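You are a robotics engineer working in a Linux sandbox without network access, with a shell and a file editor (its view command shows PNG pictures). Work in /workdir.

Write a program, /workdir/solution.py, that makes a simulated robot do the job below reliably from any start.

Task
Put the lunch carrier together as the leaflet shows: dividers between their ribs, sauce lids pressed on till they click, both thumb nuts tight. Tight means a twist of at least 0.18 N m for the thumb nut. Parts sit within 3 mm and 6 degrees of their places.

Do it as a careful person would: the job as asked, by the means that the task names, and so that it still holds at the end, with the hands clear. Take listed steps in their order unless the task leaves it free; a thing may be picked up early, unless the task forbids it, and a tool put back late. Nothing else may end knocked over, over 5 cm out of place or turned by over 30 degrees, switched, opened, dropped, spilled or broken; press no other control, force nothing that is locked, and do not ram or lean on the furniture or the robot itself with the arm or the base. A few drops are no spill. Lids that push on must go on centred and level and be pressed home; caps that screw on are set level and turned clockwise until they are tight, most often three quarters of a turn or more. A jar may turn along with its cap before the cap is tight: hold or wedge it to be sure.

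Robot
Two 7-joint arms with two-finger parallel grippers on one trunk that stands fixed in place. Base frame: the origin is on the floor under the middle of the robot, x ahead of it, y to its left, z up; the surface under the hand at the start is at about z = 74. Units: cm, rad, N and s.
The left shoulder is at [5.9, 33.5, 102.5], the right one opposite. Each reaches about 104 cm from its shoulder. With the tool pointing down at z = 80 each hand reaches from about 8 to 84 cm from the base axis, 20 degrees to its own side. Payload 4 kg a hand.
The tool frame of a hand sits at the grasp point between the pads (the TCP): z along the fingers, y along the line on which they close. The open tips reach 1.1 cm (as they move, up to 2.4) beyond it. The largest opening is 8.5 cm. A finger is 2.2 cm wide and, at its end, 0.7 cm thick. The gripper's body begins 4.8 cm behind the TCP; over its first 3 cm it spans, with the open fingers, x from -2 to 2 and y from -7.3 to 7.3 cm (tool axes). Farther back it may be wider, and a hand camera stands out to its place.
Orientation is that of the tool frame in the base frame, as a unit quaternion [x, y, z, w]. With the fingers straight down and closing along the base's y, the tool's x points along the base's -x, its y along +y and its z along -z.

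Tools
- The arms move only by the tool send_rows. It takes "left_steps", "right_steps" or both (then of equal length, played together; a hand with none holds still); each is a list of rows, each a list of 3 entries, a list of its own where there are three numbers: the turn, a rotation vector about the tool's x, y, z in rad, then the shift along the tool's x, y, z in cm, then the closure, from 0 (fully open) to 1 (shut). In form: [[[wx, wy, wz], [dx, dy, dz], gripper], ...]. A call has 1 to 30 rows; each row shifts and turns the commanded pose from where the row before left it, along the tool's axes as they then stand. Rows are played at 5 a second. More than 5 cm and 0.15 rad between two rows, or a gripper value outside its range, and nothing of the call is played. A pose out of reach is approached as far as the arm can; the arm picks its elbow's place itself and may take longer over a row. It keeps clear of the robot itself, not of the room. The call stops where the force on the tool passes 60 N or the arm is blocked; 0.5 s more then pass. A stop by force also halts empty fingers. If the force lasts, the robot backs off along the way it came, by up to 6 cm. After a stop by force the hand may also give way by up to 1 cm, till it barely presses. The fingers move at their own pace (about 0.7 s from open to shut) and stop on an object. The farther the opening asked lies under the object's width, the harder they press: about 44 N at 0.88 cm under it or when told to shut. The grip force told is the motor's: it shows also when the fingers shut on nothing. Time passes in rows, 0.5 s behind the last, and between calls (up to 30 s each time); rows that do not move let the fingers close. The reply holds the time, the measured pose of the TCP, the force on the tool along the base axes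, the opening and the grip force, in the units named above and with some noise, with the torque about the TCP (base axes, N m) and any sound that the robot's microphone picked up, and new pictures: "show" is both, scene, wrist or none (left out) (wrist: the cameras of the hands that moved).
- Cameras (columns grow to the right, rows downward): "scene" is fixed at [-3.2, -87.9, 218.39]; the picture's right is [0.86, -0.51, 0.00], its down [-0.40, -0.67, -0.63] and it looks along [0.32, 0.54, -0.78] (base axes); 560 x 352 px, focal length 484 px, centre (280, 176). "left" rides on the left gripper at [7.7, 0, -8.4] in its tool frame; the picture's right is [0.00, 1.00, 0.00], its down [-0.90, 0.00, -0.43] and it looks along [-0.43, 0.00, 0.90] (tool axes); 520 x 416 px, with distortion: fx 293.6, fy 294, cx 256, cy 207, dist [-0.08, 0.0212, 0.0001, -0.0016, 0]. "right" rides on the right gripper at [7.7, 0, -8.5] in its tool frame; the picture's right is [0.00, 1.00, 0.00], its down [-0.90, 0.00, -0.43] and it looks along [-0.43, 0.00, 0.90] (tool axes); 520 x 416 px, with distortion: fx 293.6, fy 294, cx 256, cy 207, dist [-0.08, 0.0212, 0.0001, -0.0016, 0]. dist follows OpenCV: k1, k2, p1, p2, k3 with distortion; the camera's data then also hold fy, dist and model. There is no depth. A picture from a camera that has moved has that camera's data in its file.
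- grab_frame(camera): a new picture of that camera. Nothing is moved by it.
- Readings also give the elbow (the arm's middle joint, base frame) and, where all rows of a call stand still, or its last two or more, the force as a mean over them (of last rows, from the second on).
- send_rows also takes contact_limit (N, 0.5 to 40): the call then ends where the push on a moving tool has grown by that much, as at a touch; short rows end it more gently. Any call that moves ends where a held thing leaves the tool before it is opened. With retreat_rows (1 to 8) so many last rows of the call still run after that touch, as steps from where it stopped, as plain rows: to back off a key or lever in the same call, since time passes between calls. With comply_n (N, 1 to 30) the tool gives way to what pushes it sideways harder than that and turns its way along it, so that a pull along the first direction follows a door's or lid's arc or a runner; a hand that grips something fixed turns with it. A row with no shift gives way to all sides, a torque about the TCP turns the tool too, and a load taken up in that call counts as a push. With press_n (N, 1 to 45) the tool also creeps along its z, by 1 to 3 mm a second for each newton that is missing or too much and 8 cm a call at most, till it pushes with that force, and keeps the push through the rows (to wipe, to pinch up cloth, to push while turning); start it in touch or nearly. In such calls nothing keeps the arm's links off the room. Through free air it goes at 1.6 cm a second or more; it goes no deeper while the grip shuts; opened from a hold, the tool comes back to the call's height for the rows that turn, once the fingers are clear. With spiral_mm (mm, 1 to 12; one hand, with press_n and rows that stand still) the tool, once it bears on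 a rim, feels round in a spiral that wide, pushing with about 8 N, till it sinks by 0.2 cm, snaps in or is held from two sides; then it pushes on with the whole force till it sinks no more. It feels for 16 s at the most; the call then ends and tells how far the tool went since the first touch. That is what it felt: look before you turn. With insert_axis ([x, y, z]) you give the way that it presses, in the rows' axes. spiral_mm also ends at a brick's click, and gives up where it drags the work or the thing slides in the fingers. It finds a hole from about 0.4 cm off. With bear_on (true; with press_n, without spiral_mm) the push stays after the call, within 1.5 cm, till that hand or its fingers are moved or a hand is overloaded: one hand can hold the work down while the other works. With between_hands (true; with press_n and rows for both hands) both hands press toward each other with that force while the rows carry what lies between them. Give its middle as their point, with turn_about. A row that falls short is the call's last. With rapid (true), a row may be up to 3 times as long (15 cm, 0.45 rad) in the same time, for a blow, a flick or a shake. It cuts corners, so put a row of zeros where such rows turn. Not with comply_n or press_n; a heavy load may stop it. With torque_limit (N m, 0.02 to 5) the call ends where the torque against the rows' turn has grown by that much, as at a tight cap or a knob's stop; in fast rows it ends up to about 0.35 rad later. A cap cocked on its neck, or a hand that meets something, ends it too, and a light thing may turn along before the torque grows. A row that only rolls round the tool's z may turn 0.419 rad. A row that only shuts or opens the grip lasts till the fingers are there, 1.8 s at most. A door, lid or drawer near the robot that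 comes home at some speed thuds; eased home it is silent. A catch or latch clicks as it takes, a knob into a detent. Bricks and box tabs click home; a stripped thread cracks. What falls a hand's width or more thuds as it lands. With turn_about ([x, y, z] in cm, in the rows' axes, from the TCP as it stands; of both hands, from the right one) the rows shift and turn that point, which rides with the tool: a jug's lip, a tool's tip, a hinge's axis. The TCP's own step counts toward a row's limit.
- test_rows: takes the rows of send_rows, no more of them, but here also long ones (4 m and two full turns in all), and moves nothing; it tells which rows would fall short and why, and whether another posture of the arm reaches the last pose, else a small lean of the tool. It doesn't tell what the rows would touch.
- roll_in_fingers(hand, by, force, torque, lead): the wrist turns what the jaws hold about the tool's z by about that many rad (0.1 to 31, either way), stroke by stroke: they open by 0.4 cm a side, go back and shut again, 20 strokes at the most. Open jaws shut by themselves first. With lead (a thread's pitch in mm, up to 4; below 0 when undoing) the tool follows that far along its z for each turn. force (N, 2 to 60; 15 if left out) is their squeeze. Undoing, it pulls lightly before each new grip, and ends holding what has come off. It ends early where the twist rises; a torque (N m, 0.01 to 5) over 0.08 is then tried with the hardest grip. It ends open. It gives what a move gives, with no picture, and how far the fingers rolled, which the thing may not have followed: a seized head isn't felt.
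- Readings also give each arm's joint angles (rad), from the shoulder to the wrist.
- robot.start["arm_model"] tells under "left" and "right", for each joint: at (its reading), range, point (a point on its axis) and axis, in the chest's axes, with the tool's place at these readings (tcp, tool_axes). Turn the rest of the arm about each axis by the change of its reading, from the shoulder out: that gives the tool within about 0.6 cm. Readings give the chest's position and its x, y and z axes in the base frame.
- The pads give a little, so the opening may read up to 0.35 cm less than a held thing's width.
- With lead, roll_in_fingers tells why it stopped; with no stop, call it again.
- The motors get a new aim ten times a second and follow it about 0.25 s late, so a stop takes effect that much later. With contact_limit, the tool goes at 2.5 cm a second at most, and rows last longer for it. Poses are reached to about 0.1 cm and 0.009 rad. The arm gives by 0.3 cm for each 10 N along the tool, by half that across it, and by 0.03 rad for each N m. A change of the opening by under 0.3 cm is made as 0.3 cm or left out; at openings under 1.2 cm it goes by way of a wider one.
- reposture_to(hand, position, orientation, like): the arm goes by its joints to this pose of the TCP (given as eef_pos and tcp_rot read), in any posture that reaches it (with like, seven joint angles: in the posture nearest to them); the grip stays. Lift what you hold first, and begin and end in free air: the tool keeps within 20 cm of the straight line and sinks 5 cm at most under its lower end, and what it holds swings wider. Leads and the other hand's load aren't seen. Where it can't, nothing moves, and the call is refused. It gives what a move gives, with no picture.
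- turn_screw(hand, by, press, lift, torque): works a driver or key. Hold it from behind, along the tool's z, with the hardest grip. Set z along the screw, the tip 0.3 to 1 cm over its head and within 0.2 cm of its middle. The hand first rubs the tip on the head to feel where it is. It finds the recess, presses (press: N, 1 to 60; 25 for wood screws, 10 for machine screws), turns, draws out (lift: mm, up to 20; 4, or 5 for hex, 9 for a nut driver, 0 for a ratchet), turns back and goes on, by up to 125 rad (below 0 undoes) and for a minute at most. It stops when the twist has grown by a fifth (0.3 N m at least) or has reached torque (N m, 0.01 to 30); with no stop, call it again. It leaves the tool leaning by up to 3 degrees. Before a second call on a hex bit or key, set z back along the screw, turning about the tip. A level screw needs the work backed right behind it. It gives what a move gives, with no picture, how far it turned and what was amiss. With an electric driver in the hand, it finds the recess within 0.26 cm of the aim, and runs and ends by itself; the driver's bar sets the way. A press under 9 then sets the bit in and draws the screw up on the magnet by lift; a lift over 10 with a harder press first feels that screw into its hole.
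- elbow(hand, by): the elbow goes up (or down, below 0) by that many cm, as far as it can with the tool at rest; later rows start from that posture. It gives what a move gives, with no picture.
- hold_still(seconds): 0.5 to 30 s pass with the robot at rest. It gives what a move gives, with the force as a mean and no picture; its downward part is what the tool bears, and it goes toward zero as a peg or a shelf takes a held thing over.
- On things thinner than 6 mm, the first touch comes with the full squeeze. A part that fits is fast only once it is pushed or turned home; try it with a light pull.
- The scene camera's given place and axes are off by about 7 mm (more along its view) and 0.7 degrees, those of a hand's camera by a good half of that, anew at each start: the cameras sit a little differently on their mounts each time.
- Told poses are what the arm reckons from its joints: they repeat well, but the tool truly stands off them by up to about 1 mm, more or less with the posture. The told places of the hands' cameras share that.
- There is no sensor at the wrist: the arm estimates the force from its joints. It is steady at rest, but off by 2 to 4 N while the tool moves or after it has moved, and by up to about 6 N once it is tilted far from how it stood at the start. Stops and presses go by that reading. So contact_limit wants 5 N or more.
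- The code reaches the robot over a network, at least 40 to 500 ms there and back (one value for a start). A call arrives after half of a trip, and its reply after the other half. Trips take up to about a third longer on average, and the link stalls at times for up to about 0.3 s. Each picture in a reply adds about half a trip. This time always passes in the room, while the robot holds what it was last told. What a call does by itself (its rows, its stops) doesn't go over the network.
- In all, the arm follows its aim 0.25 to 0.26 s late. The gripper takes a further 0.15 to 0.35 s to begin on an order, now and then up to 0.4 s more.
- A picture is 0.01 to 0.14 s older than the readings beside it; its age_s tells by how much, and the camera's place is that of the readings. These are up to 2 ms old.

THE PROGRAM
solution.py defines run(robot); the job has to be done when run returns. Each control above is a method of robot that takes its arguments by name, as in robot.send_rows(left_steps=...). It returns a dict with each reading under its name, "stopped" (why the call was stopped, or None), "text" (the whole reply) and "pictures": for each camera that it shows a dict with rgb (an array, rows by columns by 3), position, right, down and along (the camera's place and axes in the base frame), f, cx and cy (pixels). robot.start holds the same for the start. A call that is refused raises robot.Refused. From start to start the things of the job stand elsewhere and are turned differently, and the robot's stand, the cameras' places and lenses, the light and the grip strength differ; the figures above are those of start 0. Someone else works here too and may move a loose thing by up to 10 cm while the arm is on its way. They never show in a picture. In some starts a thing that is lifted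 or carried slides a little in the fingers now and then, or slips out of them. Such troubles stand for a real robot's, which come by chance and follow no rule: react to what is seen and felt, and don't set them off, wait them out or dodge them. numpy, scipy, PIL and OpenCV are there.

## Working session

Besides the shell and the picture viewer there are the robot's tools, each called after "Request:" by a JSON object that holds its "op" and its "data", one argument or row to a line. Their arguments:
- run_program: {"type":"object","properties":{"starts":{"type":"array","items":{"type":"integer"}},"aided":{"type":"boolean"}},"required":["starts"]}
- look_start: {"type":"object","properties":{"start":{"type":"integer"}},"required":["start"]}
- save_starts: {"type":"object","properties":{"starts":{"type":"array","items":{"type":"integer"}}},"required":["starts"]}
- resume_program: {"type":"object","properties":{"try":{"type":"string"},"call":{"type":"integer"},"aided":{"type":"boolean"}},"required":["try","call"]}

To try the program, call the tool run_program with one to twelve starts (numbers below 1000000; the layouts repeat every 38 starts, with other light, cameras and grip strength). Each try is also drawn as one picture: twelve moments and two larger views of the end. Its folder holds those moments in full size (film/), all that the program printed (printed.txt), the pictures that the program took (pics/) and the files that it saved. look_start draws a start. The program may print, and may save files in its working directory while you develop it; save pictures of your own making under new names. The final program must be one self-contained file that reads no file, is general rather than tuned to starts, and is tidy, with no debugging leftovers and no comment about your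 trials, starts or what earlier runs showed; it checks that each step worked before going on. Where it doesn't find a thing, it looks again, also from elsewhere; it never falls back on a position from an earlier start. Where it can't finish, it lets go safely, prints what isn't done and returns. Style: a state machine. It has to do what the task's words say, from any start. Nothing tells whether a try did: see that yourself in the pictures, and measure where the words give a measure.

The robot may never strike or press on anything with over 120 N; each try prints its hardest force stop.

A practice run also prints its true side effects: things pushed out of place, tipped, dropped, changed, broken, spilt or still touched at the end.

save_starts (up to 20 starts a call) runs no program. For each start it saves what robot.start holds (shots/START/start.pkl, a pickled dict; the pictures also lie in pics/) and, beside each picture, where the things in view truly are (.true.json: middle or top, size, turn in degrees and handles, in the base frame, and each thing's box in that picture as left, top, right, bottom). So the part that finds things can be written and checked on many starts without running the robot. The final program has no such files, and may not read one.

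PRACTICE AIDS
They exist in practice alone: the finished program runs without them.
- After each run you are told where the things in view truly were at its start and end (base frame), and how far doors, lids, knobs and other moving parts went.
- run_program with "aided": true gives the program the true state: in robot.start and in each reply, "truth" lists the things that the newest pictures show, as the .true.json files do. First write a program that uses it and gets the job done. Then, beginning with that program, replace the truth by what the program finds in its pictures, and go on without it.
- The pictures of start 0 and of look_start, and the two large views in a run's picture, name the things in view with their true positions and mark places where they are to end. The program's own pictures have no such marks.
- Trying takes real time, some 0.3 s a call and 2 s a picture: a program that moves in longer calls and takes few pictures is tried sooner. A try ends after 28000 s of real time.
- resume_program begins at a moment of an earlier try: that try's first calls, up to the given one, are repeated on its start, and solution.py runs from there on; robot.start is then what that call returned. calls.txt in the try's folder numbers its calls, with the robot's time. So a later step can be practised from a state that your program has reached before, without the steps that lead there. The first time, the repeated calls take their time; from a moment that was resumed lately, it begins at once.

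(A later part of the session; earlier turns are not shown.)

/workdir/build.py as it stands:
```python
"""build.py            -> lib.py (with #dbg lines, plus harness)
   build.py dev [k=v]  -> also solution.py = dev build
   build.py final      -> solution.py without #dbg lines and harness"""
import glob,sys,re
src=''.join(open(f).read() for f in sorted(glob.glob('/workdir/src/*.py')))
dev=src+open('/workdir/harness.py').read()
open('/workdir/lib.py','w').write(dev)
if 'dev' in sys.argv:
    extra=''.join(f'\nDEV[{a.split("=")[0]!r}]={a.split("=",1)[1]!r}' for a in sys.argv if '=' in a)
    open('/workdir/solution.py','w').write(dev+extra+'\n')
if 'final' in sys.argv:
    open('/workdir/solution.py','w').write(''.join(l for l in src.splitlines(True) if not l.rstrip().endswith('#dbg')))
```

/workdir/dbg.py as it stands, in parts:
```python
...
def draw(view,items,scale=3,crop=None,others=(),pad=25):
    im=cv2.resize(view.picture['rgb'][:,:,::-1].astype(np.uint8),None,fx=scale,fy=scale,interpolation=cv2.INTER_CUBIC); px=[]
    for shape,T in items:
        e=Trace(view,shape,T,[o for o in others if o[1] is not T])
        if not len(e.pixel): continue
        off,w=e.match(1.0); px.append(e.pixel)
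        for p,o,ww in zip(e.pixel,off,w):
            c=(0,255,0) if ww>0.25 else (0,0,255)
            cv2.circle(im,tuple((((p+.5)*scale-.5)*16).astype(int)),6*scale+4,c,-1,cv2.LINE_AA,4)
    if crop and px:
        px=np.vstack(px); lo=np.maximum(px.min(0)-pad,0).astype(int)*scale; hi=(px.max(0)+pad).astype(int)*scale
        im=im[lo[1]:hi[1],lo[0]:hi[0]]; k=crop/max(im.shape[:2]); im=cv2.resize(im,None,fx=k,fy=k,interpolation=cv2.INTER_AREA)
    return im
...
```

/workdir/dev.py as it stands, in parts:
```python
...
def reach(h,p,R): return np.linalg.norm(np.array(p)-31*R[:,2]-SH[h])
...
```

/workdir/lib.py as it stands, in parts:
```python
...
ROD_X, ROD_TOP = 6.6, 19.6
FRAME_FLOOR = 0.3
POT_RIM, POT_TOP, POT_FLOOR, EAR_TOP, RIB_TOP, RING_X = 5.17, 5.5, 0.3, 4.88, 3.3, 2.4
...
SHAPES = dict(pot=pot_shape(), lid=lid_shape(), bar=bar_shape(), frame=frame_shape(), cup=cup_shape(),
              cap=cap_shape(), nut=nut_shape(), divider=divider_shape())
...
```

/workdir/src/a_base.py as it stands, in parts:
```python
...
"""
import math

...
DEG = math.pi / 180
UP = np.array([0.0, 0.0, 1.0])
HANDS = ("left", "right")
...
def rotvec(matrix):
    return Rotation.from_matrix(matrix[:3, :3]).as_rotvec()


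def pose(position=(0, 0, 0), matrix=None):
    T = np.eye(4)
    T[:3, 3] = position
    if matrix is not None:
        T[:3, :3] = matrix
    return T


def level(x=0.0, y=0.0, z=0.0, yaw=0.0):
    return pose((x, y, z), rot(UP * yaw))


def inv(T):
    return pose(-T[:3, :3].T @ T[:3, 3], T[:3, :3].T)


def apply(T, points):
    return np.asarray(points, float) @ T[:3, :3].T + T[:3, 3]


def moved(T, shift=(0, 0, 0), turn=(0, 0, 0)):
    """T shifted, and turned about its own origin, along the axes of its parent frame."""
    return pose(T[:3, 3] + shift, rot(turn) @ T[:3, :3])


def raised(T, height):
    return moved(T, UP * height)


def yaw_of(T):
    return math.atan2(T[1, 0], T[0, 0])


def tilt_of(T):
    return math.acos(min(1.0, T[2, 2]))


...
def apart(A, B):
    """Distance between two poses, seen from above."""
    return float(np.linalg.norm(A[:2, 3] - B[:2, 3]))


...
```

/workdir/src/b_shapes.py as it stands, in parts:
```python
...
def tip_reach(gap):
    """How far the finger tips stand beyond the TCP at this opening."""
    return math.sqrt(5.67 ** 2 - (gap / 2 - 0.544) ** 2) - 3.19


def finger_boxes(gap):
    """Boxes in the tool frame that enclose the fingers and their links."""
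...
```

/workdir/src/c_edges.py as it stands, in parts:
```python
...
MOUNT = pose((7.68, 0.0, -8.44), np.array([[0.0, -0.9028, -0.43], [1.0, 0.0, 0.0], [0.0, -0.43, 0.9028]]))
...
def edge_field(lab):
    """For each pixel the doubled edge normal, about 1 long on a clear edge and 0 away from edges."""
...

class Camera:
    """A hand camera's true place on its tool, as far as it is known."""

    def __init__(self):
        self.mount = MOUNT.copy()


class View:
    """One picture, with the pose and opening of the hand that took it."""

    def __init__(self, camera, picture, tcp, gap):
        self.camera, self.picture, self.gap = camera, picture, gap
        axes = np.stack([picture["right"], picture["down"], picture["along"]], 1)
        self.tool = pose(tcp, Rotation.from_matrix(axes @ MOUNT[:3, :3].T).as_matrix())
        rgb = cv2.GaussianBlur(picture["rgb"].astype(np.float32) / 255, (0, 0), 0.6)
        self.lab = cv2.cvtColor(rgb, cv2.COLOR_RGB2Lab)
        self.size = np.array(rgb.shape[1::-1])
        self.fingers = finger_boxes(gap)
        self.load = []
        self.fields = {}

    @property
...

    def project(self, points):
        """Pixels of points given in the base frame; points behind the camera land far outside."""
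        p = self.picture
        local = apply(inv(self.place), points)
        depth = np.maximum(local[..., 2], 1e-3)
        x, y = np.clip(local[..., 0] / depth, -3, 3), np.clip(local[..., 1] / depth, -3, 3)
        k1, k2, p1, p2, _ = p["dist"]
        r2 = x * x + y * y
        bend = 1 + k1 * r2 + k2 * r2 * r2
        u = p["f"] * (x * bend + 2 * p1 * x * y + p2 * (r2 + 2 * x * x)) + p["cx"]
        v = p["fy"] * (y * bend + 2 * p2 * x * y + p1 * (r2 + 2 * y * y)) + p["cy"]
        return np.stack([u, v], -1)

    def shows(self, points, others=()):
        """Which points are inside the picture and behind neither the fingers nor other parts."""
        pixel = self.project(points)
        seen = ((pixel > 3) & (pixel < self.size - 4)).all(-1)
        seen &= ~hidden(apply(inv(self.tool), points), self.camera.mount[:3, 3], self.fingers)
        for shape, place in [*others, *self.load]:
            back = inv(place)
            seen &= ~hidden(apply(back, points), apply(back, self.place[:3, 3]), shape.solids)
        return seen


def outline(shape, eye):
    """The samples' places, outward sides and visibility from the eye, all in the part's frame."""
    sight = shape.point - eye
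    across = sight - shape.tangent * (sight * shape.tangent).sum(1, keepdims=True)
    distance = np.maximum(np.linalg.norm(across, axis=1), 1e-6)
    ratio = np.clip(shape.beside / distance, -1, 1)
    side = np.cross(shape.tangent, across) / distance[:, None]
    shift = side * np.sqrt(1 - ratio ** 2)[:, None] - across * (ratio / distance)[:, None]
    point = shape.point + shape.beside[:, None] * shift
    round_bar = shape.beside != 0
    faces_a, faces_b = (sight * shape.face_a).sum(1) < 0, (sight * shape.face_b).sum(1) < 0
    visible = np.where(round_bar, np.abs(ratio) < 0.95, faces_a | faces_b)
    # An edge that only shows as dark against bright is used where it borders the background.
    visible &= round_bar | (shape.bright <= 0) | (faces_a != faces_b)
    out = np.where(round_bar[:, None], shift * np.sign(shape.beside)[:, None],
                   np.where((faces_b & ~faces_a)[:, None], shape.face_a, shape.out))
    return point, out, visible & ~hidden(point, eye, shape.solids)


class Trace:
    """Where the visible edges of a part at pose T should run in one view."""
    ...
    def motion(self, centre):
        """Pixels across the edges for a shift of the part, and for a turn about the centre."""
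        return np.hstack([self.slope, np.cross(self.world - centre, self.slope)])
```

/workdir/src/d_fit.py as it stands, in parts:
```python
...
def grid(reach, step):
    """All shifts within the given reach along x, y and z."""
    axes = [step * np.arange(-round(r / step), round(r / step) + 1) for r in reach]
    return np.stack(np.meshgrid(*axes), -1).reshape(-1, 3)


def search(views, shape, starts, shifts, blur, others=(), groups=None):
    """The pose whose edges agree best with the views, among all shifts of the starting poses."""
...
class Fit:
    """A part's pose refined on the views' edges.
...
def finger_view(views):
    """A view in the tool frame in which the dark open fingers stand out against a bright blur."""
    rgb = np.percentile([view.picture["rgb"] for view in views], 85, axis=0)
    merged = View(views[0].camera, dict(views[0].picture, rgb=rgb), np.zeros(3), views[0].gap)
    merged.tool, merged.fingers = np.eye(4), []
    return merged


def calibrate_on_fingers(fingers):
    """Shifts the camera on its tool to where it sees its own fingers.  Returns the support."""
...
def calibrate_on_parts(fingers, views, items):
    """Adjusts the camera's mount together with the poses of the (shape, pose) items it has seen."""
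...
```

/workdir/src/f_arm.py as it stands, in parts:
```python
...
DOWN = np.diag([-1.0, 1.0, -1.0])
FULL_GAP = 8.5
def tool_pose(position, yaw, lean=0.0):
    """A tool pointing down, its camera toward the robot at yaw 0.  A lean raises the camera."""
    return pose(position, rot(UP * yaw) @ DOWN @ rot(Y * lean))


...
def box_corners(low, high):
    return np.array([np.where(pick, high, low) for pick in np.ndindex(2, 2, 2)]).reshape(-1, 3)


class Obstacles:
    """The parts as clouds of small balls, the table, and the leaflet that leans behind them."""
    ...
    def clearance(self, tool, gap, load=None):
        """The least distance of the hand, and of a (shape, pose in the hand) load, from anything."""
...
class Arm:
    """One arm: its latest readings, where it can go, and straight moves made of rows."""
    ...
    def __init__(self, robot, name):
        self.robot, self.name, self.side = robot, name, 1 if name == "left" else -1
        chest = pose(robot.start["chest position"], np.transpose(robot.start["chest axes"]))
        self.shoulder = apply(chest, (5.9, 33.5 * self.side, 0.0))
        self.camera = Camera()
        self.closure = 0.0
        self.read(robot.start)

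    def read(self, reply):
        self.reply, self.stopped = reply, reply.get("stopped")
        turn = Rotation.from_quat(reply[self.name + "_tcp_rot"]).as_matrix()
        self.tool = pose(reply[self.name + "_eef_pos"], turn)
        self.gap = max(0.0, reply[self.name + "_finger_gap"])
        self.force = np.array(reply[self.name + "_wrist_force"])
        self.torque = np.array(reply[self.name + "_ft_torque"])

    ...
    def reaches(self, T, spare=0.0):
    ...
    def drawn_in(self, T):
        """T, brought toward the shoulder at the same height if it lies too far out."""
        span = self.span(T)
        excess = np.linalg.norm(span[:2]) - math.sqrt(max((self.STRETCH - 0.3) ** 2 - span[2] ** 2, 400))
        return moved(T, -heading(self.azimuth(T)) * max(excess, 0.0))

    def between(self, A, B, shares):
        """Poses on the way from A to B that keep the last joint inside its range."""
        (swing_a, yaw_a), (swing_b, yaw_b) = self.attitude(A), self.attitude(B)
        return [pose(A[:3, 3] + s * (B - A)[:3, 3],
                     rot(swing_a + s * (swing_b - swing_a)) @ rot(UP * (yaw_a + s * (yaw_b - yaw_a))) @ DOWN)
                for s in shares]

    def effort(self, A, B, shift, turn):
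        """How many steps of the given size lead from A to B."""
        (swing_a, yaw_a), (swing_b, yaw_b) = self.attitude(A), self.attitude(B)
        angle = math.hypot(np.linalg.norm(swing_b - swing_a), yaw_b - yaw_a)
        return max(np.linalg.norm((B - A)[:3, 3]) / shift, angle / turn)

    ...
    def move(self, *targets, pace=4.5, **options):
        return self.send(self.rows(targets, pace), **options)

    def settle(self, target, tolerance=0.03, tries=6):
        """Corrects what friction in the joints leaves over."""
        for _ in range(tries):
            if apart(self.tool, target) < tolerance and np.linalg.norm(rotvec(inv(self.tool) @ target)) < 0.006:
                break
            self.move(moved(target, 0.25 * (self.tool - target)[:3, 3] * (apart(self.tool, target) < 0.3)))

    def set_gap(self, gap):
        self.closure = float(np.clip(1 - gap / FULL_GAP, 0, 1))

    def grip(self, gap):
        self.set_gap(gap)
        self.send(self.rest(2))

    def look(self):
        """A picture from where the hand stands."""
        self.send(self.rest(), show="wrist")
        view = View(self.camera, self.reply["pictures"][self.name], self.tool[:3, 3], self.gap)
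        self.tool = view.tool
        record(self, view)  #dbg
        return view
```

```bash
cd /workdir && python - <<'E'
s=open('src/c_edges.py').read()
a=s.index('class Camera:'); b=s.index('    def project(self, points):')
s=s[:a]+'''class Camera:
    """A hand camera's lens, and its true place on the tool as far as that is known."""

    def __init__(self, picture):
        self.lens = {key: picture[key] for key in ("f", "fy", "cx", "cy", "dist")}
        self.size = np.array(picture["rgb"].shape[1::-1])
        self.mount = MOUNT.copy()


class Viewpoint:
    """A hand camera at one pose and opening of its hand, with a list of what that hand holds."""

    def __init__(self, camera, tool, gap, load=()):
        self.camera, self.tool, self.gap, self.load = camera, tool, gap, load
        self.fingers = finger_boxes(gap)

    @property
    def place(self):
        return self.tool @ self.camera.mount

'''+s[b:]
s=s.replace("p = self.picture\n","p = self.camera.lens\n").replace("pixel < self.size - 4","pixel < self.camera.size - 4")
s=s.replace('''

def outline(shape, eye):''','''

class View(Viewpoint):
    """A viewpoint with its picture."""

    def __init__(self, camera, rgb, tool, gap):
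        super().__init__(camera, tool, gap)
        self.rgb = rgb
        smooth = cv2.GaussianBlur(rgb.astype(np.float32) / 255, (0, 0), 0.6)
        self.lab = cv2.cvtColor(smooth, cv2.COLOR_RGB2Lab)
        self.fields = {}

    def field(self, blur):
        if blur not in self.fields:
            self.fields[blur] = cv2.GaussianBlur(edge_field(self.lab), (0, 0), blur) * (0.5 + 1.2 * blur)
        return self.fields[blur]


def view_of(camera, picture, tcp, gap):
    """The camera's told axes give the tool's turn more finely than the readings do."""
    axes = np.stack([picture["right"], picture["down"], picture["along"]], 1)
    turn = Rotation.from_matrix(axes @ MOUNT[:3, :3].T).as_matrix()
    return View(camera, picture["rgb"], pose(tcp, turn), gap)


def outline(shape, eye):''')
open('src/c_edges.py','w').write(s)
s=open('src/d_fit.py').read()
s=s.replace('''    rgb = np.percentile([view.picture["rgb"] for view in views], 85, axis=0)
    merged = View(views[0].camera, dict(views[0].picture, rgb=rgb), np.zeros(3), views[0].gap)
    merged.tool, merged.fingers = np.eye(4), []
''','''    merged = View(views[0].camera, np.percentile([view.rgb for view in views], 85, axis=0), np.eye(4), views[0].gap)
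    merged.fingers = []
''')
open('src/d_fit.py','w').write(s)
s=open('src/f_arm.py').read()
s=s.replace("self.camera = Camera()","self.camera = Camera(robot.start[\"pictures\"][name])").replace("view = View(self.camera,","view = view_of(self.camera,")
open('src/f_arm.py','w').write(s)
s=open('dbg.py').read()
s=s.replace("view.picture['rgb']","view.rgb")
open('dbg.py','w').write(s)
E
cat > src/g_job.py <<'E'


# ---------------------------------------------------------------- the job (prototype)

class Setback(Exception):
    pass


class Part:
    def __init__(self, kind, T, colour=None):
        self.kind, self.T, self.colour, self.shape = kind, T, colour, SHAPES[kind]
        self.built = False

    def __str__(self):
        return f"{self.colour} {self.kind}" if self.colour else self.kind


ROUND = ("lid", "cup", "cap", "nut")
# kind: width, opening before, opening asked, finger tips in the part's frame
GRIPS = dict(
    pot=(0.35, 2.6, 0.0, [(0, 5.15, 3.5, 0), (0, 5.15, 3.5, math.pi)]),
    lid=(1.95, 3.8, 0.0, [(0, 0, 0.5, 0)]),
    divider=(0.29, 1.8, 0.0, [(0, 0, 2.2, 0), (-1.2, 0, 2.4, 0), (-2.3, 0, 2.8, 0)]),
    cup=(3.96, 5.6, 3.5, [(0.4, 0, 1.2, 0)]),
    cap=(4.19, 5.8, 3.7, [(0.4, 0, 0.4, 0)]),
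    bar=(1.52, 3.6, 0.0, [(0, 0, 2.9, 0)]),
    nut=(2.52, 4.4, 0.0, [(0, 0, 0.5, 0)]),
    frame=(0.74, 3.0, 0.0, [(ROD_X, 0, 17.0, math.pi / 2), (ROD_X, 0, 17.0, -math.pi / 2)]))


def turns(kind):
    return [level(yaw=a) for a in np.arange(0, 360, 15 if kind in ROUND else 180) * DEG]


def grasps(kind):
    width, _, _, tips = GRIPS[kind]
    for lean in (0, -5, 5, -10, 10, -15, 15, -22, 22):
        for k, (x, y, z, yaw) in enumerate(tips):
            yield tool_pose((x, y, z), yaw, lean * DEG) @ level(z=-tip_reach(width)), abs(lean) / 4 + 0.3 * k


class Job:
    def __init__(self, robot):
        self.robot = robot
        self.arms = {name: Arm(robot, name) for name in HANDS}
        self.parts, self.table, self.back = [], 74.0, 85.0

    def items(self, *without):
        return [(p.shape, p.T) for p in self.parts if p not in without]

    def near_items(self, part, *without):
        return [(p.shape, p.T) for p in self.parts if p is not part and p not in without and apart(p.T, part.T) < 22]

    def obstacles(self, *without):
        return Obstacles(self.items(*without), self.table, self.back)

    def parking(self, arm):
        return tool_pose((40, 46 * arm.side, 104), arm.side * 60 * DEG)

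    def travel(self, arm, target, part=None, held=None):
        other = self.arms["left" if arm.name == "right" else "right"]
        if apart(other.tool, self.parking(other)) > 3:
            self.route(other, self.parking(other))
        self.route(arm, target, part, held)

    def route(self, arm, target, part=None, held=None):
        obstacles = self.obstacles(part)
        load = (part.shape, held) if part else None
        hang = 2.5 if not part else max(2.5, apply(held, box_corners(*part.shape.box))[:, 2].max())
        short = apart(arm.tool, target) < 9 and arm.effort(arm.tool, target, 100, 0.5) < 1
        lowest = max(arm.tool[2, 3], target[2, 3], 0 if short else self.table + 7.5 + hang)
        for height in np.arange(lowest, 125, 1.0):
            A, B = (arm.drawn_in(raised(T, height - T[2, 3])) for T in (arm.tool, target))
            count = math.ceil(arm.effort(A, B, 1.5, 0.15)) + 1
            way = arm.between(A, B, np.linspace(0, 1, count + 1))
            if min(obstacles.clearance(T, arm.gap, load) for T in way) > 1.2:
                break
        stops = [T for T, end in ((A, arm.tool), (B, target)) if np.linalg.norm((T - end)[:3, 3]) > 0.3]
        if not arm.move(*stops, target):
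            raise Setback(f"{arm.name} arm stopped on its way: {arm.stopped}")

    def survey(self):
        truth = self.robot.start["truth"]  #dbg
        self.parts = [Part(k, T, n.split()[0] if k in ("pot", "cup", "cap") else None) for k, T, n in true_parts(truth)]  #dbg
        self.back = max(p.T[0, 3] for p in self.parts if p.kind == "lid") + 8
        for arm in self.arms.values():
            views = [view_of(arm.camera, self.robot.start["pictures"][arm.name], arm.tool[:3, 3], arm.gap)]
            record(arm, views[0])  #dbg
            middle = 10 + 27 * arm.side
            for x, y, yaw, lean in ((60, 8, 35, -3), (62, 2, 105, 3), (61, 4, 200, 12), (64, -3, 280, 3), (60, -18, 300, 0)):
                arm.move(arm.drawn_in(tool_pose((x, middle + y * arm.side, 101), arm.side * yaw * DEG, lean * DEG)))
                views.append(arm.look())
            arm.move(self.parking(arm))
            fingers = finger_view(views)
            support = calibrate_on_fingers(fingers)
            log(arm.name, "fingers", support, arm.camera.mount[:3, 3] - MOUNT[:3, 3])  #dbg
            mine = [p for p in self.parts if abs(p.T[1, 3] - middle) < 33]
            for p in mine:
                p.T = Fit(views, p.shape, p.T, (1, 1, 0.3, 0.1), self.near_items(p), widths=(6, 4, 3, 2, 1.5)).T
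            calibrate_on_parts(fingers, views, [(p.shape, p.T) for p in mine])
            log("mount", arm.camera.mount[:3, 3] - MOUNT[:3, 3], rotvec(arm.camera.mount @ inv(MOUNT)) / DEG)  #dbg
            for p in mine:
                fit = Fit(views, p.shape, p.T, (1, 1, 0.1, 0.1), self.near_items(p))
                p.T = fit.T
                log(p, desc(p.T), round(fit.support(), 2))  #dbg

    def room(self, arm, obstacles, tool, gap, rise):
        """The least clearance of the hand on a straight way down to the tool pose; None if out of reach."""
        if not (arm.reaches(tool) and arm.reaches(raised(tool, rise))):
            return None
        return min(obstacles.clearance(raised(tool, h), gap) for h in np.arange(0, 16, 2.5))

    def best_end(self, arm, obstacles, kind, T, grasp, gap, rise, start):
        best = None
        for turn in turns(kind):
            tool = T @ turn @ grasp
            room = self.room(arm, obstacles, tool, gap, rise)
            if room is not None and room > 0.1:
                cost = 0.3 * arm.effort(start, tool, 100, 1.0) + 1.0 / min(room, 2.0)
                if best is None or cost < best[0]:
                    best = cost, tool, turn
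        return best

    def plan(self, arm, part, goal, entry):
        width, opening, _, _ = GRIPS[part.kind]
        obstacles, best = self.obstacles(part), None
        for grasp, cost in grasps(part.kind):
            if best and cost > best[0]:
                continue
            pick = self.best_end(arm, obstacles, part.kind, part.T, grasp, opening, 2.0, arm.tool)
            drop = pick and self.best_end(arm, obstacles, part.kind, goal, grasp, width + 0.4, entry + 1, pick[1])
            if drop and (best is None or cost + pick[0] + drop[0] < best[0]):
                best = cost + pick[0] + drop[0], pick[2] @ grasp
        return best

    def refit(self, part, views, reach, spread, without=(), groups=None):
        others = self.near_items(part, *without)
        starts = [part.T] if part.kind in ROUND else [moved(part.T, turn=UP * a * DEG) for a in np.arange(-3, 3.1, 1.5) * reach]
        T = search(views, part.shape, starts, grid((reach, reach, 0), reach / 8), 1.5, others, groups)
        fit = Fit(views, part.shape, T, spread, others, groups, prior=part.T)
        log("  refit", part, desc(fit.T), "moved", (fit.T - part.T)[:3, 3], "sup", round(fit.support(), 2), len(fit.trust), fit.doubt[:3])  #dbg
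        show(views, part.shape, fit.T, others)  #dbg
        part.T = fit.T
        return fit

    def in_hand(self, arm, part, view, held):
        part.T = view.tool @ held
        others = self.near_items(part)
        T = search([view], part.shape, [part.T], grid((0.3, 0.3, 0.2), 0.05), 1.5, others)
        fit = Fit([view], part.shape, T, (0.2, 0.15, 0.04, 0.04), others, prior=part.T)
        change = inv(held) @ inv(view.tool) @ fit.T
        log("  held", part, change[:3, 3], rotvec(change) / DEG, "sup", round(fit.support(), 2), len(fit.trust), fit.doubt[:3], arm.gap)  #dbg
        show([view], part.shape, fit.T, others)  #dbg
        part.T = fit.T
        view.load = [(part.shape, fit.T)]
        return inv(view.tool) @ fit.T

    def pick(self, arm, part, grasp):
        width, opening, squeeze, _ = GRIPS[part.kind]
        tool = part.T @ grasp
        rise = 5 if part.kind == "frame" else 9
        self.travel(arm, arm.drawn_in(raised(tool, rise + 2) @ level(y=4)))
        if arm.gap < 8:
            arm.grip(FULL_GAP)
        views = [arm.look()]
        arm.move(arm.drawn_in(raised(tool, rise - 1)))
        views.append(arm.look())
        self.refit(part, views, 1.0, (1, 0.3, 0.03, 0.1))
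        if tilt_of(part.T) < 3 * DEG:
            part.T = level(*part.T[:3, 3], yaw_of(part.T))
        tool = part.T @ grasp
        arm.set_gap(opening)
        arm.move(tool @ level(z=-4))
        arm.settle(tool @ level(z=-4), 0.1)
        arm.move(tool, pace=1.0, contact_limit=8)
        log("  at grasp", (arm.tool - tool)[:3, 3], arm.stopped)  #dbg
        arm.grip(squeeze)
        log("  gap", arm.gap, arm.force, arm.reply[arm.name + "_grasp_force"])  #dbg
        held = inv(arm.tool) @ part.T
        held[1, 3] = inv(grasp)[1, 3]
        arm.move(arm.drawn_in(raised(arm.tool, 1.0 if part.kind == "frame" else 4)), pace=2)
        return self.in_hand(arm, part, arm.look(), held)

    def sight(self, arm, part, held, base, hover, groups):
        """A second pose near the hover, with the same turn, that shows the base best."""
        obstacles, others, best = self.obstacles(part), self.near_items(base, part), None

        def knowledge(tool):
            spot = Viewpoint(arm.camera, tool, arm.gap, [(part.shape, tool @ held)])
            J = Trace(spot, base.shape, base.T, others, groups).motion((hover @ held)[:3, 3])
            return J.T @ J

        known = knowledge(hover) + np.diag([1, 1, 100, 1e4, 1e4, 10])
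        for x, y, z in itertools.product((-6, -3, 0, 3, 6), (-8, -4, 0, 4, 8), (2, 5)):
            tool = raised(hover, z) @ level(x, y)
            if arm.reaches(tool) and obstacles.clearance(tool, arm.gap, (part.shape, held)) > 1.2:
                doubt = np.diag(np.linalg.inv(known + knowledge(tool)))
                cost = (doubt[0] + doubt[1] + 0.3 * doubt[2] + (base.kind not in ROUND) * 40 * doubt[5]) * (1 + math.hypot(x, y) / 30)
                if best is None or cost < best[0]:
                    best = cost, tool
        return best[1]

    def align(self, arm, part, held, base, offset, entry):
        """Brings the held part right over its seat.  Returns the part's pose in the hand and its goal."""
        width = GRIPS[part.kind][0]

        def goal_of():
            top = base.T @ raised(offset, entry)
            return level(*top[:2, 3], top[2, 3] - entry, yaw_of(top))

        end = self.best_end(arm, self.obstacles(part), part.kind, raised(goal_of(), self.short), inv(held), width + 0.4, entry + 1 - self.short, arm.tool)
        turn = end[2]
        hover = raised(goal_of(), entry + 0.8) @ turn @ inv(held)
        self.travel(arm, self.sight(arm, part, held, base, hover, None), part, held)
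        views = [arm.look()]
        held = self.in_hand(arm, part, views[0], held)
        self.refit(base, views, 0.8, (1, 0.15, 0.006, 0.1), (part,))
        hover = raised(goal_of(), entry + 0.8) @ turn @ inv(held)
        arm.move(raised(hover, max(0, arm.tool[2, 3] - hover[2, 3])), hover, pace=2.5)
        views.append(arm.look())
        held = self.in_hand(arm, part, views[1], held)
        self.refit(base, views, 0.3, (1, 0.15, 0.006, 0.1), (part,))
        return held, goal_of() @ turn

    def lower(self, arm, held, goal, entry):
        tool = goal @ inv(held)
        arm.settle(raised(tool, entry + 0.3))
        log("  settled", (arm.tool - tool)[:3, 3], rotvec(arm.tool @ inv(tool)) / DEG, arm.force)  #dbg
        arm.move(raised(tool, max(entry - 1.0, self.short)), pace=0.4, contact_limit=6)
        log("  entered", (arm.tool - tool)[:3, 3], arm.stopped, arm.force)  #dbg
        if arm.stopped:
            return False
        if not self.short:
            arm.move(raised(tool, -0.4), pace=0.6, contact_limit=7)
            log("  seated", (arm.tool - tool)[:3, 3], arm.stopped, arm.force)  #dbg
        return True

    def release(self, arm, part, held, extra):
        part.T = arm.tool @ held
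        arm.grip(arm.gap + extra)
        arm.move(arm.drawn_in(raised(arm.tool, 6)), pace=2)

    def mount(self, part, base, offset, entry, arm, short=0.0):
        self.short = short
        log("==", part, arm.name, arm.reply["time_s"])  #dbg
        plan = self.plan(arm, part, raised(base.T @ offset, short), entry - short)
        log("  plan", plan[0], desc(plan[1] @ pose(matrix=DOWN)))  #dbg
        held = self.pick(arm, part, plan[1])
        checkpoint(self, f"held {part}", held=held, part=part)  #dbg
        for attempt in range(3):
            held, goal = self.align(arm, part, held, base, offset, entry)
            if self.lower(arm, held, goal, entry):
                break
            arm.move(raised(arm.tool, 1.5))
        else:
            raise Setback("no entry")
        self.release(arm, part, held, 0.8 if part.kind != "cup" else 0.5)
        part.built = True
        arm.grip(FULL_GAP) if part.kind not in ("pot",) else None
        self.refit(part, [arm.look()], 0.5, (0.5, 0.5, 0.03, 0.1))
        return part

    def shift(self, part, goal, arm):
        log("== shift", part, arm.name, arm.reply["time_s"])  #dbg
        self.short = 0
        plan = self.plan(arm, part, goal, 1)
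        log("  plan", plan[0], desc(plan[1] @ pose(matrix=DOWN)))  #dbg
        held = self.pick(arm, part, plan[1])
        end = self.best_end(arm, self.obstacles(part), part.kind, goal, inv(held), 3, 1, arm.tool)
        if part.kind == "frame":
            arm.move(raised(end[1], 1), pace=2.5)
        else:
            self.travel(arm, raised(end[1], 2), part, held)
        arm.move(raised(end[1], -1.2), pace=0.4, contact_limit=6)
        log("  seated", (arm.tool - end[1])[:3, 3], arm.stopped, arm.force)  #dbg
        self.release(arm, part, held, 2)
        arm.grip(FULL_GAP)
        self.refit(part, [arm.look()], 0.5, (0.5, 0.5, 0.03, 0.1))

    def get(self, kind, colour=None):
        return min((p for p in self.parts if p.kind == kind and p.colour == colour and not p.built), key=lambda p: p.T[0, 3])
E
sed -i 's/^import math$/import itertools\nimport math/' src/a_base.py
cat > harness.py <<'E'


# ================= dev harness
import pickle as _pk, os as _os, time as _tm, traceback as _tb
np.set_printoptions(precision=2, suppress=True, linewidth=200)
DEV = {}
_S = dict(calls=0, views=[], log=None, shown=0, live=False, truths=[])
KIND = {'lunch carrier frame': 'frame', 'enamel pot': 'pot', 'steel pot lid': 'lid', 'pot divider': 'divider', 'sauce cup': 'cup', 'sauce lid': 'cap', 'handle bar': 'bar', 'thumb nut': 'nut'}
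def kind_of(n):
    for k, v in KIND.items():
        if n.endswith(k): return v
def true_parts(T):
    return [(kind_of(t['name']), level(t['centre'][0], t['centre'][1], t['foot_top_z'][0], t['yaw'] * DEG), t['name']) for t in T if kind_of(t['name'])]
def desc(T): return f'{T[0,3]:.2f},{T[1,3]:.2f},{T[2,3]:.2f} yaw {yaw_of(T)/DEG:.1f} tilt {tilt_of(T)/DEG:.1f}'
def log(*a):
    if not _S['live']:
        if DEV.get('echo'): print(*a)
        return
    with open('log.txt', 'a') as f: print(f"[{_S['calls']}]", *[round(x, 2) if isinstance(x, float) else x for x in a], file=f)
def record(arm, view):
    view.call = _S['calls']
    if _S['live']:
        with open('views.pk', 'ab') as f: _pk.dump(dict(call=_S['calls'], hand=arm.name, tool=view.tool, gap=view.gap, mount=arm.camera.mount, truth=arm.reply.get('truth')), f)
def show(views, shape, T, others=(), tag=''):
    if _S['live']:
        with open('fits.pk', 'ab') as f:
            nm = {id(s): k for k, s in SHAPES.items()}
            _pk.dump(dict(call=_S['calls'], views=[(v.call, [(nm[id(s)], P) for s, P in v.load]) for v in views], kind=nm[id(shape)], T=T, others=[(nm[id(s)], P) for s, P in others], tag=tag), f)
class _P(_pk.Pickler):
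    def persistent_id(s, o):
        if isinstance(o, _Robot): return 'robot'
        if isinstance(o, Shape): return 'S' + [k for k, v in SHAPES.items() if v is o][0]
        if isinstance(o, type) and o.__name__ in globals() and globals()[o.__name__] is o and o.__module__ == __name__: return 'C' + o.__name__
        if isinstance(o, dict) and 'pictures' in o: return 'reply'
        if isinstance(o, View): return 'none'
class _U(_pk.Unpickler):
    def persistent_load(s, i):
        if i == 'none': return None
        return s.robot if i == 'robot' else s.robot.start if i == 'reply' else SHAPES[i[1:]] if i[0] == 'S' else globals()[i[1:]]
def checkpoint(job, tag, **extra):
    if _S['live']:
        with open(f"ck_{_S['calls']}.pk", 'wb') as f: _P(f).dump((job, extra))
        log('CHECKPOINT', tag)
def restore(robot, path):
    u = _U(open(path, 'rb')); u.robot = robot
    job, extra = u.load()
    _S['calls'] = int(path.split('_')[-1][:-3])
    return job, extra
class _Robot:
    def __init__(s, r): s._r = r; s.start = r.start; s.Refused = r.Refused
    def __getattr__(s, n):
        f = getattr(s._r, n)
        def call(*a, **k):
            r = f(*a, **k); _S['calls'] += 1
            if r.get('stopped'): log('   STOP', n, r['stopped'])
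            for key in r:
                if 'sound' in key or 'heard' in key: log('   SOUND', key, r[key])
            return r
        return call
_final_run = globals().get('run')
def run(robot):
    _S['live'] = True
    robot = _Robot(robot); t0 = _tm.time()
    try:
        if 'script' in DEV:
            g = dict(globals()); exec(open('/workdir/exp/' + DEV['script'] + '.py').read(), g); g['main'](robot)
        else: _final_run(robot)
    except Exception:
        log(_tb.format_exc()); print(_tb.format_exc()[-600:])
    log('END real', _tm.time() - t0, 'cpu', _tm.process_time())
E
mkdir -p exp && cat > exp/a.py <<'E'
def main(robot):
    job=Job(robot); L,R=job.arms['left'],job.arms['right']
    job.survey(); checkpoint(job,'surveyed')
    frame=job.get('frame')
    y=max(max(p.T[1,3] for p in job.parts if p.kind=='lid')+16.5,0)
    goal=level(53,y,74,-45*DEG)
    job.shift(frame,goal,L if job.plan(L,frame,goal,1) else R); checkpoint(job,'frame')
    frame.built=True
    blue=job.mount(job.get('pot','blue'),frame,level(z=FRAME_FLOOR),ROD_TOP-FRAME_FLOOR-EAR_TOP+0.3,L); checkpoint(job,'blue')
    job.mount(job.get('divider'),blue,level(z=POT_FLOOR),RIB_TOP-POT_FLOOR,R,2.6); checkpoint(job,'div1')
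    job.mount(job.get('lid'),blue,level(z=POT_TOP-1.35),1.5,R); checkpoint(job,'lid1')
E
python build.py dev script=a && python -c "import lib"
```

```text
(no output)
```

Request:
{"op": "run_program", "data": {
  "starts": [0,10],
  "aided": true
}}

```text
start 0: the program ran to its end; ended at 139 s after 61 calls; force stops 0; side effects: none; picture: runs/009_start0/film.png
truly, at the start (base frame, cm): lunch carrier frame middle [61.8, 9.0, 83.8], turned -6.0 degrees; blue enamel pot middle [71.0, 29.5, 77.5], turned -45.0 degrees; steel pot lid middle [72.4, -11.1, 75.6], turned -90.0 degrees; pot divider middle [61.9, -25.6, 76.5], turned -90.0 degrees; white enamel pot middle [49.2, 47.1, 77.5], turned 120.0 degrees; steel pot lid middle [72.4, -25.6, 75.6], turned -90.0 degrees; pot divider middle [56.4, -25.6, 76.5], turned -90.0 degrees; red enamel pot middle [71.0, 44.2, 77.5], turned -45.0 degrees; steel pot lid middle [58.6, -11.1, 75.6], turned -90.0 degrees; yellow sauce cup middle [58.2, 33.0, 76.1], turned -90.0 degrees; orange sauce cup middle [58.2, 25.8, 76.1], turned -90.0 degrees; handle bar middle [48.6, -12.6, 77.2], turned -90.0 degrees; yellow sauce lid middle [50.7, 25.8, 75.4], turned 180.0 degrees; thumb nut middle [51.3, -24.1, 75.6], turned 72.0 degrees; orange sauce lid middle [50.7, 33.0, 75.4], turned 180.0 degrees; thumb nut middle [49.4, -30.9, 75.6], turned -180.0 degrees
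truly, at the end (base frame, cm): lunch carrier frame middle [53.0, 5.4, 83.8], turned -45.0 degrees; blue enamel pot middle [52.9, 5.4, 77.2], turned -45.0 degrees; pot divider middle [61.9, -25.6, 76.5], turned -90.0 degrees; white enamel pot middle [49.2, 47.1, 77.5], turned 120.0 degrees; steel pot lid middle [72.4, -25.6, 75.6], turned -90.0 degrees; pot divider middle [56.4, -25.6, 76.5], turned -90.0 degrees; red enamel pot middle [71.0, 44.2, 77.5], turned -45.0 degrees; steel pot lid middle [58.6, -11.1, 75.6], turned -90.0 degrees; yellow sauce cup middle [58.2, 33.0, 76.1], turned -90.0 degrees; orange sauce cup middle [58.2, 25.8, 76.1], turned -90.0 degrees; handle bar middle [48.6, -12.6, 77.2], turned -90.0 degrees; yellow sauce lid middle [50.7, 25.8, 75.4], turned 180.0 degrees; thumb nut middle [51.3, -24.1, 75.6], turned 72.0 degrees; orange sauce lid middle [50.7, 33.0, 75.4], turned 180.0 degrees; thumb nut middle [49.4, -30.9, 75.6], turned -180.0 degrees; pot lid board middle [62.4, -18.6, 75.1], turned -90.0 degrees
Traceback (most recent call last):
  File "solution.py", line 1102, in run
    g = dict(globals()); exec(open('/workdir/exp/' + DEV['script'] + '.py').read(), g); g['main'](robot)
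                                                                                        ~~~~~~~~~^^^^^^^
  File "<string>", line 10, in main
  File "solution.py", line 1002, in mount
    log("  plan", plan[0], desc(plan[1] @ pose(matrix=DOWN)))  #dbg
                  ~~~~^^^
TypeError: 'NoneType' object is not subscriptable

start 10: the program ran to its end; ended at 161 s after 82 calls; force stops 0; side effects: vianda pot0 is still touched; picture: runs/009_start10/film.png
truly, at the start (base frame, cm): lunch carrier frame middle [70.3, 9.1, 83.8], turned -127.0 degrees; blue enamel pot middle [71.0, 29.5, 77.5], turned -45.0 degrees; steel pot lid middle [72.7, -10.5, 75.6], turned -90.0 degrees; pot divider middle [62.2, -25.0, 76.5], turned -90.0 degrees; white enamel pot middle [52.1, 47.5, 77.5], turned 70.0 degrees; steel pot lid middle [72.7, -25.0, 75.6], turned -90.0 degrees; pot divider middle [56.7, -25.0, 76.5], turned -90.0 degrees; red enamel pot middle [71.0, 44.2, 77.5], turned -45.0 degrees; steel pot lid middle [58.9, -10.5, 75.6], turned -90.0 degrees; yellow sauce cup middle [58.2, 33.0, 76.1], turned -90.0 degrees; orange sauce cup middle [58.2, 25.8, 76.1], turned -90.0 degrees; handle bar middle [48.9, -12.0, 77.2], turned -90.0 degrees; yellow sauce lid middle [50.7, 25.8, 75.4], turned 180.0 degrees; thumb nut middle [51.7, -25.1, 75.6], turned 139.0 degrees; orange sauce lid middle [50.7, 33.0, 75.4], turned 180.0 degrees; thumb nut middle [49.9, -31.9, 75.6], turned -134.0 degrees
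truly, at the end (base frame, cm): lunch carrier frame middle [53.1, 5.9, 83.8], turned -46.0 degrees; blue enamel pot middle [53.1, 5.9, 93.2], turned -51.0 degrees; steel pot lid middle [72.7, -10.5, 75.6], turned -90.0 degrees; pot divider middle [62.2, -25.0, 76.5], turned -90.0 degrees; white enamel pot middle [52.1, 47.5, 77.5], turned 70.0 degrees; steel pot lid middle [72.7, -25.0, 75.6], turned -90.0 degrees; pot divider middle [56.7, -25.0, 76.5], turned -90.0 degrees; red enamel pot middle [71.0, 44.2, 77.5], turned -45.0 degrees; steel pot lid middle [58.9, -10.5, 75.6], turned -90.0 degrees; yellow sauce cup middle [58.2, 33.0, 76.1], turned -90.0 degrees; orange sauce cup middle [58.2, 25.8, 76.1], turned -90.0 degrees; handle bar middle [48.9, -12.0, 77.2], turned -90.0 degrees; yellow sauce lid middle [50.7, 25.8, 75.4], turned 180.0 degrees; thumb nut middle [51.7, -25.1, 75.6], turned 139.0 degrees; orange sauce lid middle [50.7, 33.0, 75.4], turned 180.0 degrees; thumb nut middle [49.9, -31.9, 75.6], turned -134.0 degrees
Traceback (most recent call last):
  File "solution.py", line 1102, in run
    g = dict(globals()); exec(open('/workdir/exp/' + DEV['script'] + '.py').read(), g); g['main'](robot)
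                                                                                        ~~~~~~~~~^^^^^^^
  File "<string>", line 9, in main
  File "solution.py", line 1011, in mount
    raise Setback("no entry")
<run_path>.Setback: no entry
```

```bash
cd /workdir && cat runs/009_start0/log.txt | cut -c1-170 | head -70; echo; grep -v '^\[[0-9]\]\|^\[1[0-9]\]\|^\[2[0-3]\]' runs/009_start10/log.txt | cut -c1-170 | head -70
```

```text
[12] left fingers 0.78 [ 0.6   0.12 -0.77]
[12] mount [ 0.6   0.14 -0.76] [-0.12 -0.04  0.23]
[12] frame 61.81,8.94,74.00 yaw -6.0 tilt 0.2 0.58
[12] blue pot 71.06,29.49,74.72 yaw -45.1 tilt 0.5 0.68
[12] white pot 49.18,47.13,74.72 yaw 119.8 tilt 0.4 0.69
[12] red pot 71.06,44.22,74.74 yaw -45.0 tilt 0.5 0.57
[12] yellow cup 58.19,32.98,74.64 yaw -90.0 tilt 1.0 0.62
[12] orange cup 58.20,25.73,74.64 yaw -90.0 tilt 1.4 0.62
[12] yellow cap 50.66,25.80,74.59 yaw 180.0 tilt 1.7 0.63
[12] orange cap 50.65,32.93,74.52 yaw 179.8 tilt 6.2 0.62
[24] right fingers 0.75 [ 0.14  0.17 -0.62]
[24] mount [ 0.16  0.18 -0.61] [ 0.15 -0.12 -0.06]
[24] frame 61.74,8.97,74.14 yaw -6.0 tilt 0.2 0.77
[24] lid 72.35,-11.11,74.77 yaw -90.0 tilt 0.4 0.75
[24] divider 61.88,-25.61,74.76 yaw -90.0 tilt 0.4 0.67
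[24] lid 72.38,-25.61,74.76 yaw -90.0 tilt 0.2 0.77
[24] divider 56.38,-25.62,74.77 yaw -89.9 tilt 0.4 0.67
[24] lid 58.56,-11.13,74.78 yaw -90.0 tilt 0.5 0.74
[24] bar 48.59,-12.63,74.80 yaw -89.8 tilt 0.2 0.66
[24] nut 51.22,-24.19,74.75 yaw 72.1 tilt 3.5 0.78
[24] nut 49.38,-30.99,74.80 yaw 180.0 tilt 3.0 0.77
[24] CHECKPOINT surveyed
[24] == shift frame left 30.6
[24]   plan 1.35 6.60,0.00,19.48 yaw 90.0 tilt 0.0
[28]   refit frame 61.78,8.96,74.13 yaw -6.0 tilt 0.2 moved [ 0.04 -0.02 -0.01] sup 0.67 415 [0.02 0.02 0.05]
[30]   at grasp [-0.02 -0.05  0.03] None
[31]   gap 0.8 [-0.1 -0.7  0.6] 44.3
[33]   held frame [ 0.4  -0.06 -0.09] [ 0.11 -1.11 -0.23] sup 0.67 167 [0.02 0.03 0.07] 0.8
[35]    STOP send_rows stopped in row 5 (left hand): the force on the tool changed by as much as was asked; the commanded pose now lies on the row's line, as far along as
[35]   seated [-0.11 -0.03  0.18] stopped in row 5 (left hand): the force on the tool changed by as much as was asked; the commanded pose now lies on the row's line, as f
[39]   refit frame 52.95,5.40,74.14 yaw -44.5 tilt 0.1 moved [-0.08 -0.03 -0.02] sup 0.69 207 [0.03 0.03 0.08]
[39] CHECKPOINT frame
[39] == blue pot left 93.5
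[39]   plan 2.26 -0.00,-5.15,5.97 yaw 180.0 tilt 0.0
[43]   refit blue pot 71.01,29.45,74.77 yaw -45.1 tilt 0.2 moved [-0.05 -0.04  0.05] sup 0.52 350 [0.03 0.05 0.04]
[45]   at grasp [-0.01  0.04  0.01] None
[46]   gap 0.46 [ 0.6 -0.5 -0.8] 41.4
[48]   held blue pot [ 0.03 -0.06  0.07] [ 0.51 -0.28  0.17] sup 0.51 100 [0.07 0.08 0.08] 0.46
[48] CHECKPOINT held blue pot
[50]   held blue pot [-0.03  0.   -0.  ] [-0.04  0.3   0.16] sup 0.49 100 [0.06 0.06 0.06] 0.46
[50]   refit frame 52.96,5.42,74.10 yaw -44.2 tilt 0.1 moved [ 0.01  0.02 -0.04] sup 0.57 171 [0.03 0.03 0.09]
[52]   held blue pot [ 0.    0.01 -0.01] [ 0.06 -0.03 -0.05] sup 0.54 100 [0.06 0.06 0.06] 0.46
[52]   refit frame 52.97,5.40,74.10 yaw -44.6 tilt 0.1 moved [ 0.01 -0.02  0.  ] sup 0.55 282 [0.02 0.02 0.08]
[56]   settled [ 0.   -0.01 15.02] [-0.01 -0.11 -0.28] [-0.7  0.  -0.6]
[57]   entered [-0.05 -0.02 13.75] None [ 0.1 -0.1 -2.4]
[58]    STOP send_rows stopped in row 27 (left hand): the force on the tool changed by as much as was asked; the commanded pose now lies on the row's line, as far along a
[58]   seated [-0.03 -0.05  0.06] stopped in row 27 (left hand): the force on the tool changed by as much as was asked; the commanded pose now lies on the row's line, as 
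[61]   refit blue pot 52.89,5.45,74.46 yaw -44.1 tilt 0.7 moved [-0.02  0.08 -0.02] sup 0.53 129 [0.05 0.06 0.05]
[61] CHECKPOINT blue
[61] == divider right 62.7
[61] Traceback (most recent call last):
  File "solution.py", line 1102, in run
    g = dict(globals()); exec(open('/workdir/exp/' + DEV['script'] + '.py').read(), g); g['main'](robot)
                                                                                        ~~~~~~~~~^^^^^^^
  File "<string>", line 10, in main
  File "solution.py", line 1002, in mount
    log("  plan", plan[0], desc(plan[1] @ pose(matrix=DOWN)))  #dbg
                  ~~~~^^^
TypeError: 'NoneType' object is not subscriptable

[61] END real 183.6 cpu 6.22

[24] right fingers 0.77 [ 0.1  -0.07 -0.3 ]
[24] mount [ 0.05 -0.05 -0.33] [ 0.13  0.29 -0.02]
[24] frame 70.43,8.98,74.12 yaw -127.5 tilt 0.1 0.75
[24] lid 72.81,-10.63,74.75 yaw -90.0 tilt 0.7 0.67
[24] divider 62.29,-25.10,74.76 yaw -90.0 tilt 0.2 0.59
[24] lid 72.80,-25.14,74.75 yaw -90.0 tilt 0.4 0.69
[24] divider 56.78,-25.03,74.84 yaw -88.6 tilt 1.9 0.4
[24] lid 59.01,-10.61,74.72 yaw -90.0 tilt 0.8 0.69
[24] bar 49.04,-12.09,74.77 yaw -90.0 tilt 0.7 0.55
[24] nut 51.68,-25.37,74.66 yaw 139.0 tilt 7.9 0.56
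[24] nut 49.79,-32.24,74.75 yaw -134.2 tilt 14.9 0.52
[24] CHECKPOINT surveyed
[24] == shift frame left 30.9
[24]   plan 2.16 6.60,0.00,19.48 yaw -90.0 tilt 0.0
[28]   refit frame 70.32,9.08,74.17 yaw -127.4 tilt 0.0 moved [-0.11  0.11  0.05] sup 0.71 366 [0.02 0.03 0.06]
[30]   at grasp [-0.04 -0.02 -0.02] None
[31]   gap 0.79 [ 1.1  1.8 -0.3] 43.3
[33]   held frame [ 0.36  0.03 -0.16] [-0.09 -0.78 -0.04] sup 0.6 164 [0.02 0.03 0.07] 0.79
[35]    STOP send_rows stopped in row 5 (left hand): the force on the tool changed by as much as was asked; the commanded pose now lies on the row's line, as far along as
[35]   seated [ 0.06 -0.04  0.18] stopped in row 5 (left hand): the force on the tool changed by as much as was asked; the commanded pose now lies on the row's line, as f
[39]   refit frame 53.10,5.84,74.08 yaw -46.1 tilt 0.1 moved [-0.01 -0.08 -0.1 ] sup 0.55 206 [0.04 0.03 0.07]
[39] CHECKPOINT frame
[39] == blue pot left 93.8
[39]   plan 2.25 -0.00,-5.15,5.97 yaw 180.0 tilt 0.0
[43]   refit blue pot 70.97,29.51,74.77 yaw -45.0 tilt 0.3 moved [-0.05  0.05  0.  ] sup 0.58 361 [0.03 0.04 0.03]
[45]   at grasp [ 0.06  0.01 -0.  ] None
[46]   gap 0.43 [-0.2  1.3  2. ] 40.1
[48]   held blue pot [ 0.03 -0.05  0.06] [ 0.34 -0.09 -0.06] sup 0.51 81 [0.08 0.06 0.07] 0.43
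[48] CHECKPOINT held blue pot
[50]   held blue pot [ 0.    0.01 -0.02] [ 0.   -0.03 -0.05] sup 0.54 81 [0.06 0.05 0.05] 0.43
[50]   refit frame 53.09,5.87,74.08 yaw -45.7 tilt 0.2 moved [-0.01  0.03 -0.  ] sup 0.55 180 [0.03 0.03 0.09]
[52]   held blue pot [-0.14 -0.   -0.11] [0.89 0.9  0.5 ] sup 0.21 85 [0.07 0.07 0.13] 0.43
[52]   refit frame 53.09,5.87,74.04 yaw -45.7 tilt 0.1 moved [ 0.    0.   -0.04] sup 0.55 289 [0.02 0.02 0.06]
[58]   settled [-0.03 -0.04 15.02] [-0.24 -0.14 -0.33] [ 0.   1.7 -0.9]
[59]    STOP send_rows stopped in row 3 (left hand): the force on the tool changed by as much as was asked; the commanded pose now lies on the row's line, as far along as
[59]   entered [-0.04 -0.05 14.97] stopped in row 3 (left hand): the force on the tool changed by as much as was asked; the commanded pose now lies on the row's line, as 
[62]   held blue pot [-0.   -0.09 -0.24] [-1.2   0.13  0.26] sup 0.31 87 [0.07 0.07 0.08] 0.43
[62]   refit frame 53.11,5.91,74.06 yaw -45.7 tilt 0.1 moved [0.01 0.04 0.02] sup 0.57 182 [0.03 0.03 0.09]
[64]   held blue pot [-0.04  0.09 -0.1 ] [0.4  0.19 0.01] sup 0.34 88 [0.06 0.05 0.05] 0.43
[64]   refit frame 53.10,5.90,74.06 yaw -45.8 tilt 0.1 moved [-0.   -0.02 -0.  ] sup 0.58 287 [0.02 0.02 0.06]
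[70]   settled [-0.05 -0.07 15.02] [ 0.25 -0.06  0.  ] [ 1.6  0.3 -1.4]
[71]    STOP send_rows stopped in row 4 (left hand): the force on the tool changed by as much as was asked; the commanded pose now lies on the row's line, as far along as
[71]   entered [ 0.04 -0.   14.62] stopped in row 4 (left hand): the force on the tool changed by as much as was asked; the commanded pose now lies on the row's line, as 
[74]   held blue pot [ 0.    0.02 -0.  ] [ 0.21 -0.05 -0.06] sup 0.35 87 [0.06 0.05 0.05] 0.43
[74]   refit frame 53.08,5.87,74.09 yaw -45.5 tilt 0.2 moved [-0.03 -0.03  0.03] sup 0.57 173 [0.03 0.03 0.09]
[76]   held blue pot [-0.02 -0.   -0.01] [-0.09  0.19  0.09] sup 0.35 89 [0.06 0.05 0.04] 0.43
[76]   refit frame 53.08,5.87,74.12 yaw -45.6 tilt 0.1 moved [0.01 0.   0.02] sup 0.56 278 [0.02 0.02 0.06]
[80]   settled [-0.01  0.03 15.08] [ 0.05  0.24 -0.18] [ 1.   0.3 -1.9]
[81]    STOP send_rows stopped in row 4 (left hand): the force on the tool changed by as much as was asked; the commanded pose now lies on the row's line, as far along as
[81]   entered [ 0.04  0.01 14.53] stopped in row 4 (left hand): the force on the tool changed by as much as was asked; the commanded pose now lies on the row's line, as 
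[82] Traceback (most recent call last):
  File "solution.py", line 1102, in run
    g = dict(globals()); exec(open('/workdir/exp/' + DEV['script'] + '.py').read(), g); g['main'](robot)
                                                                                        ~~~~~~~~~^^^^^^^
  File "<string>", line 9, in main
  File "solution.py", line 1011, in mount
    raise Setback("no entry")
<run_path>.Setback: no entry

[82] END real 226.86 cpu 6.12
```

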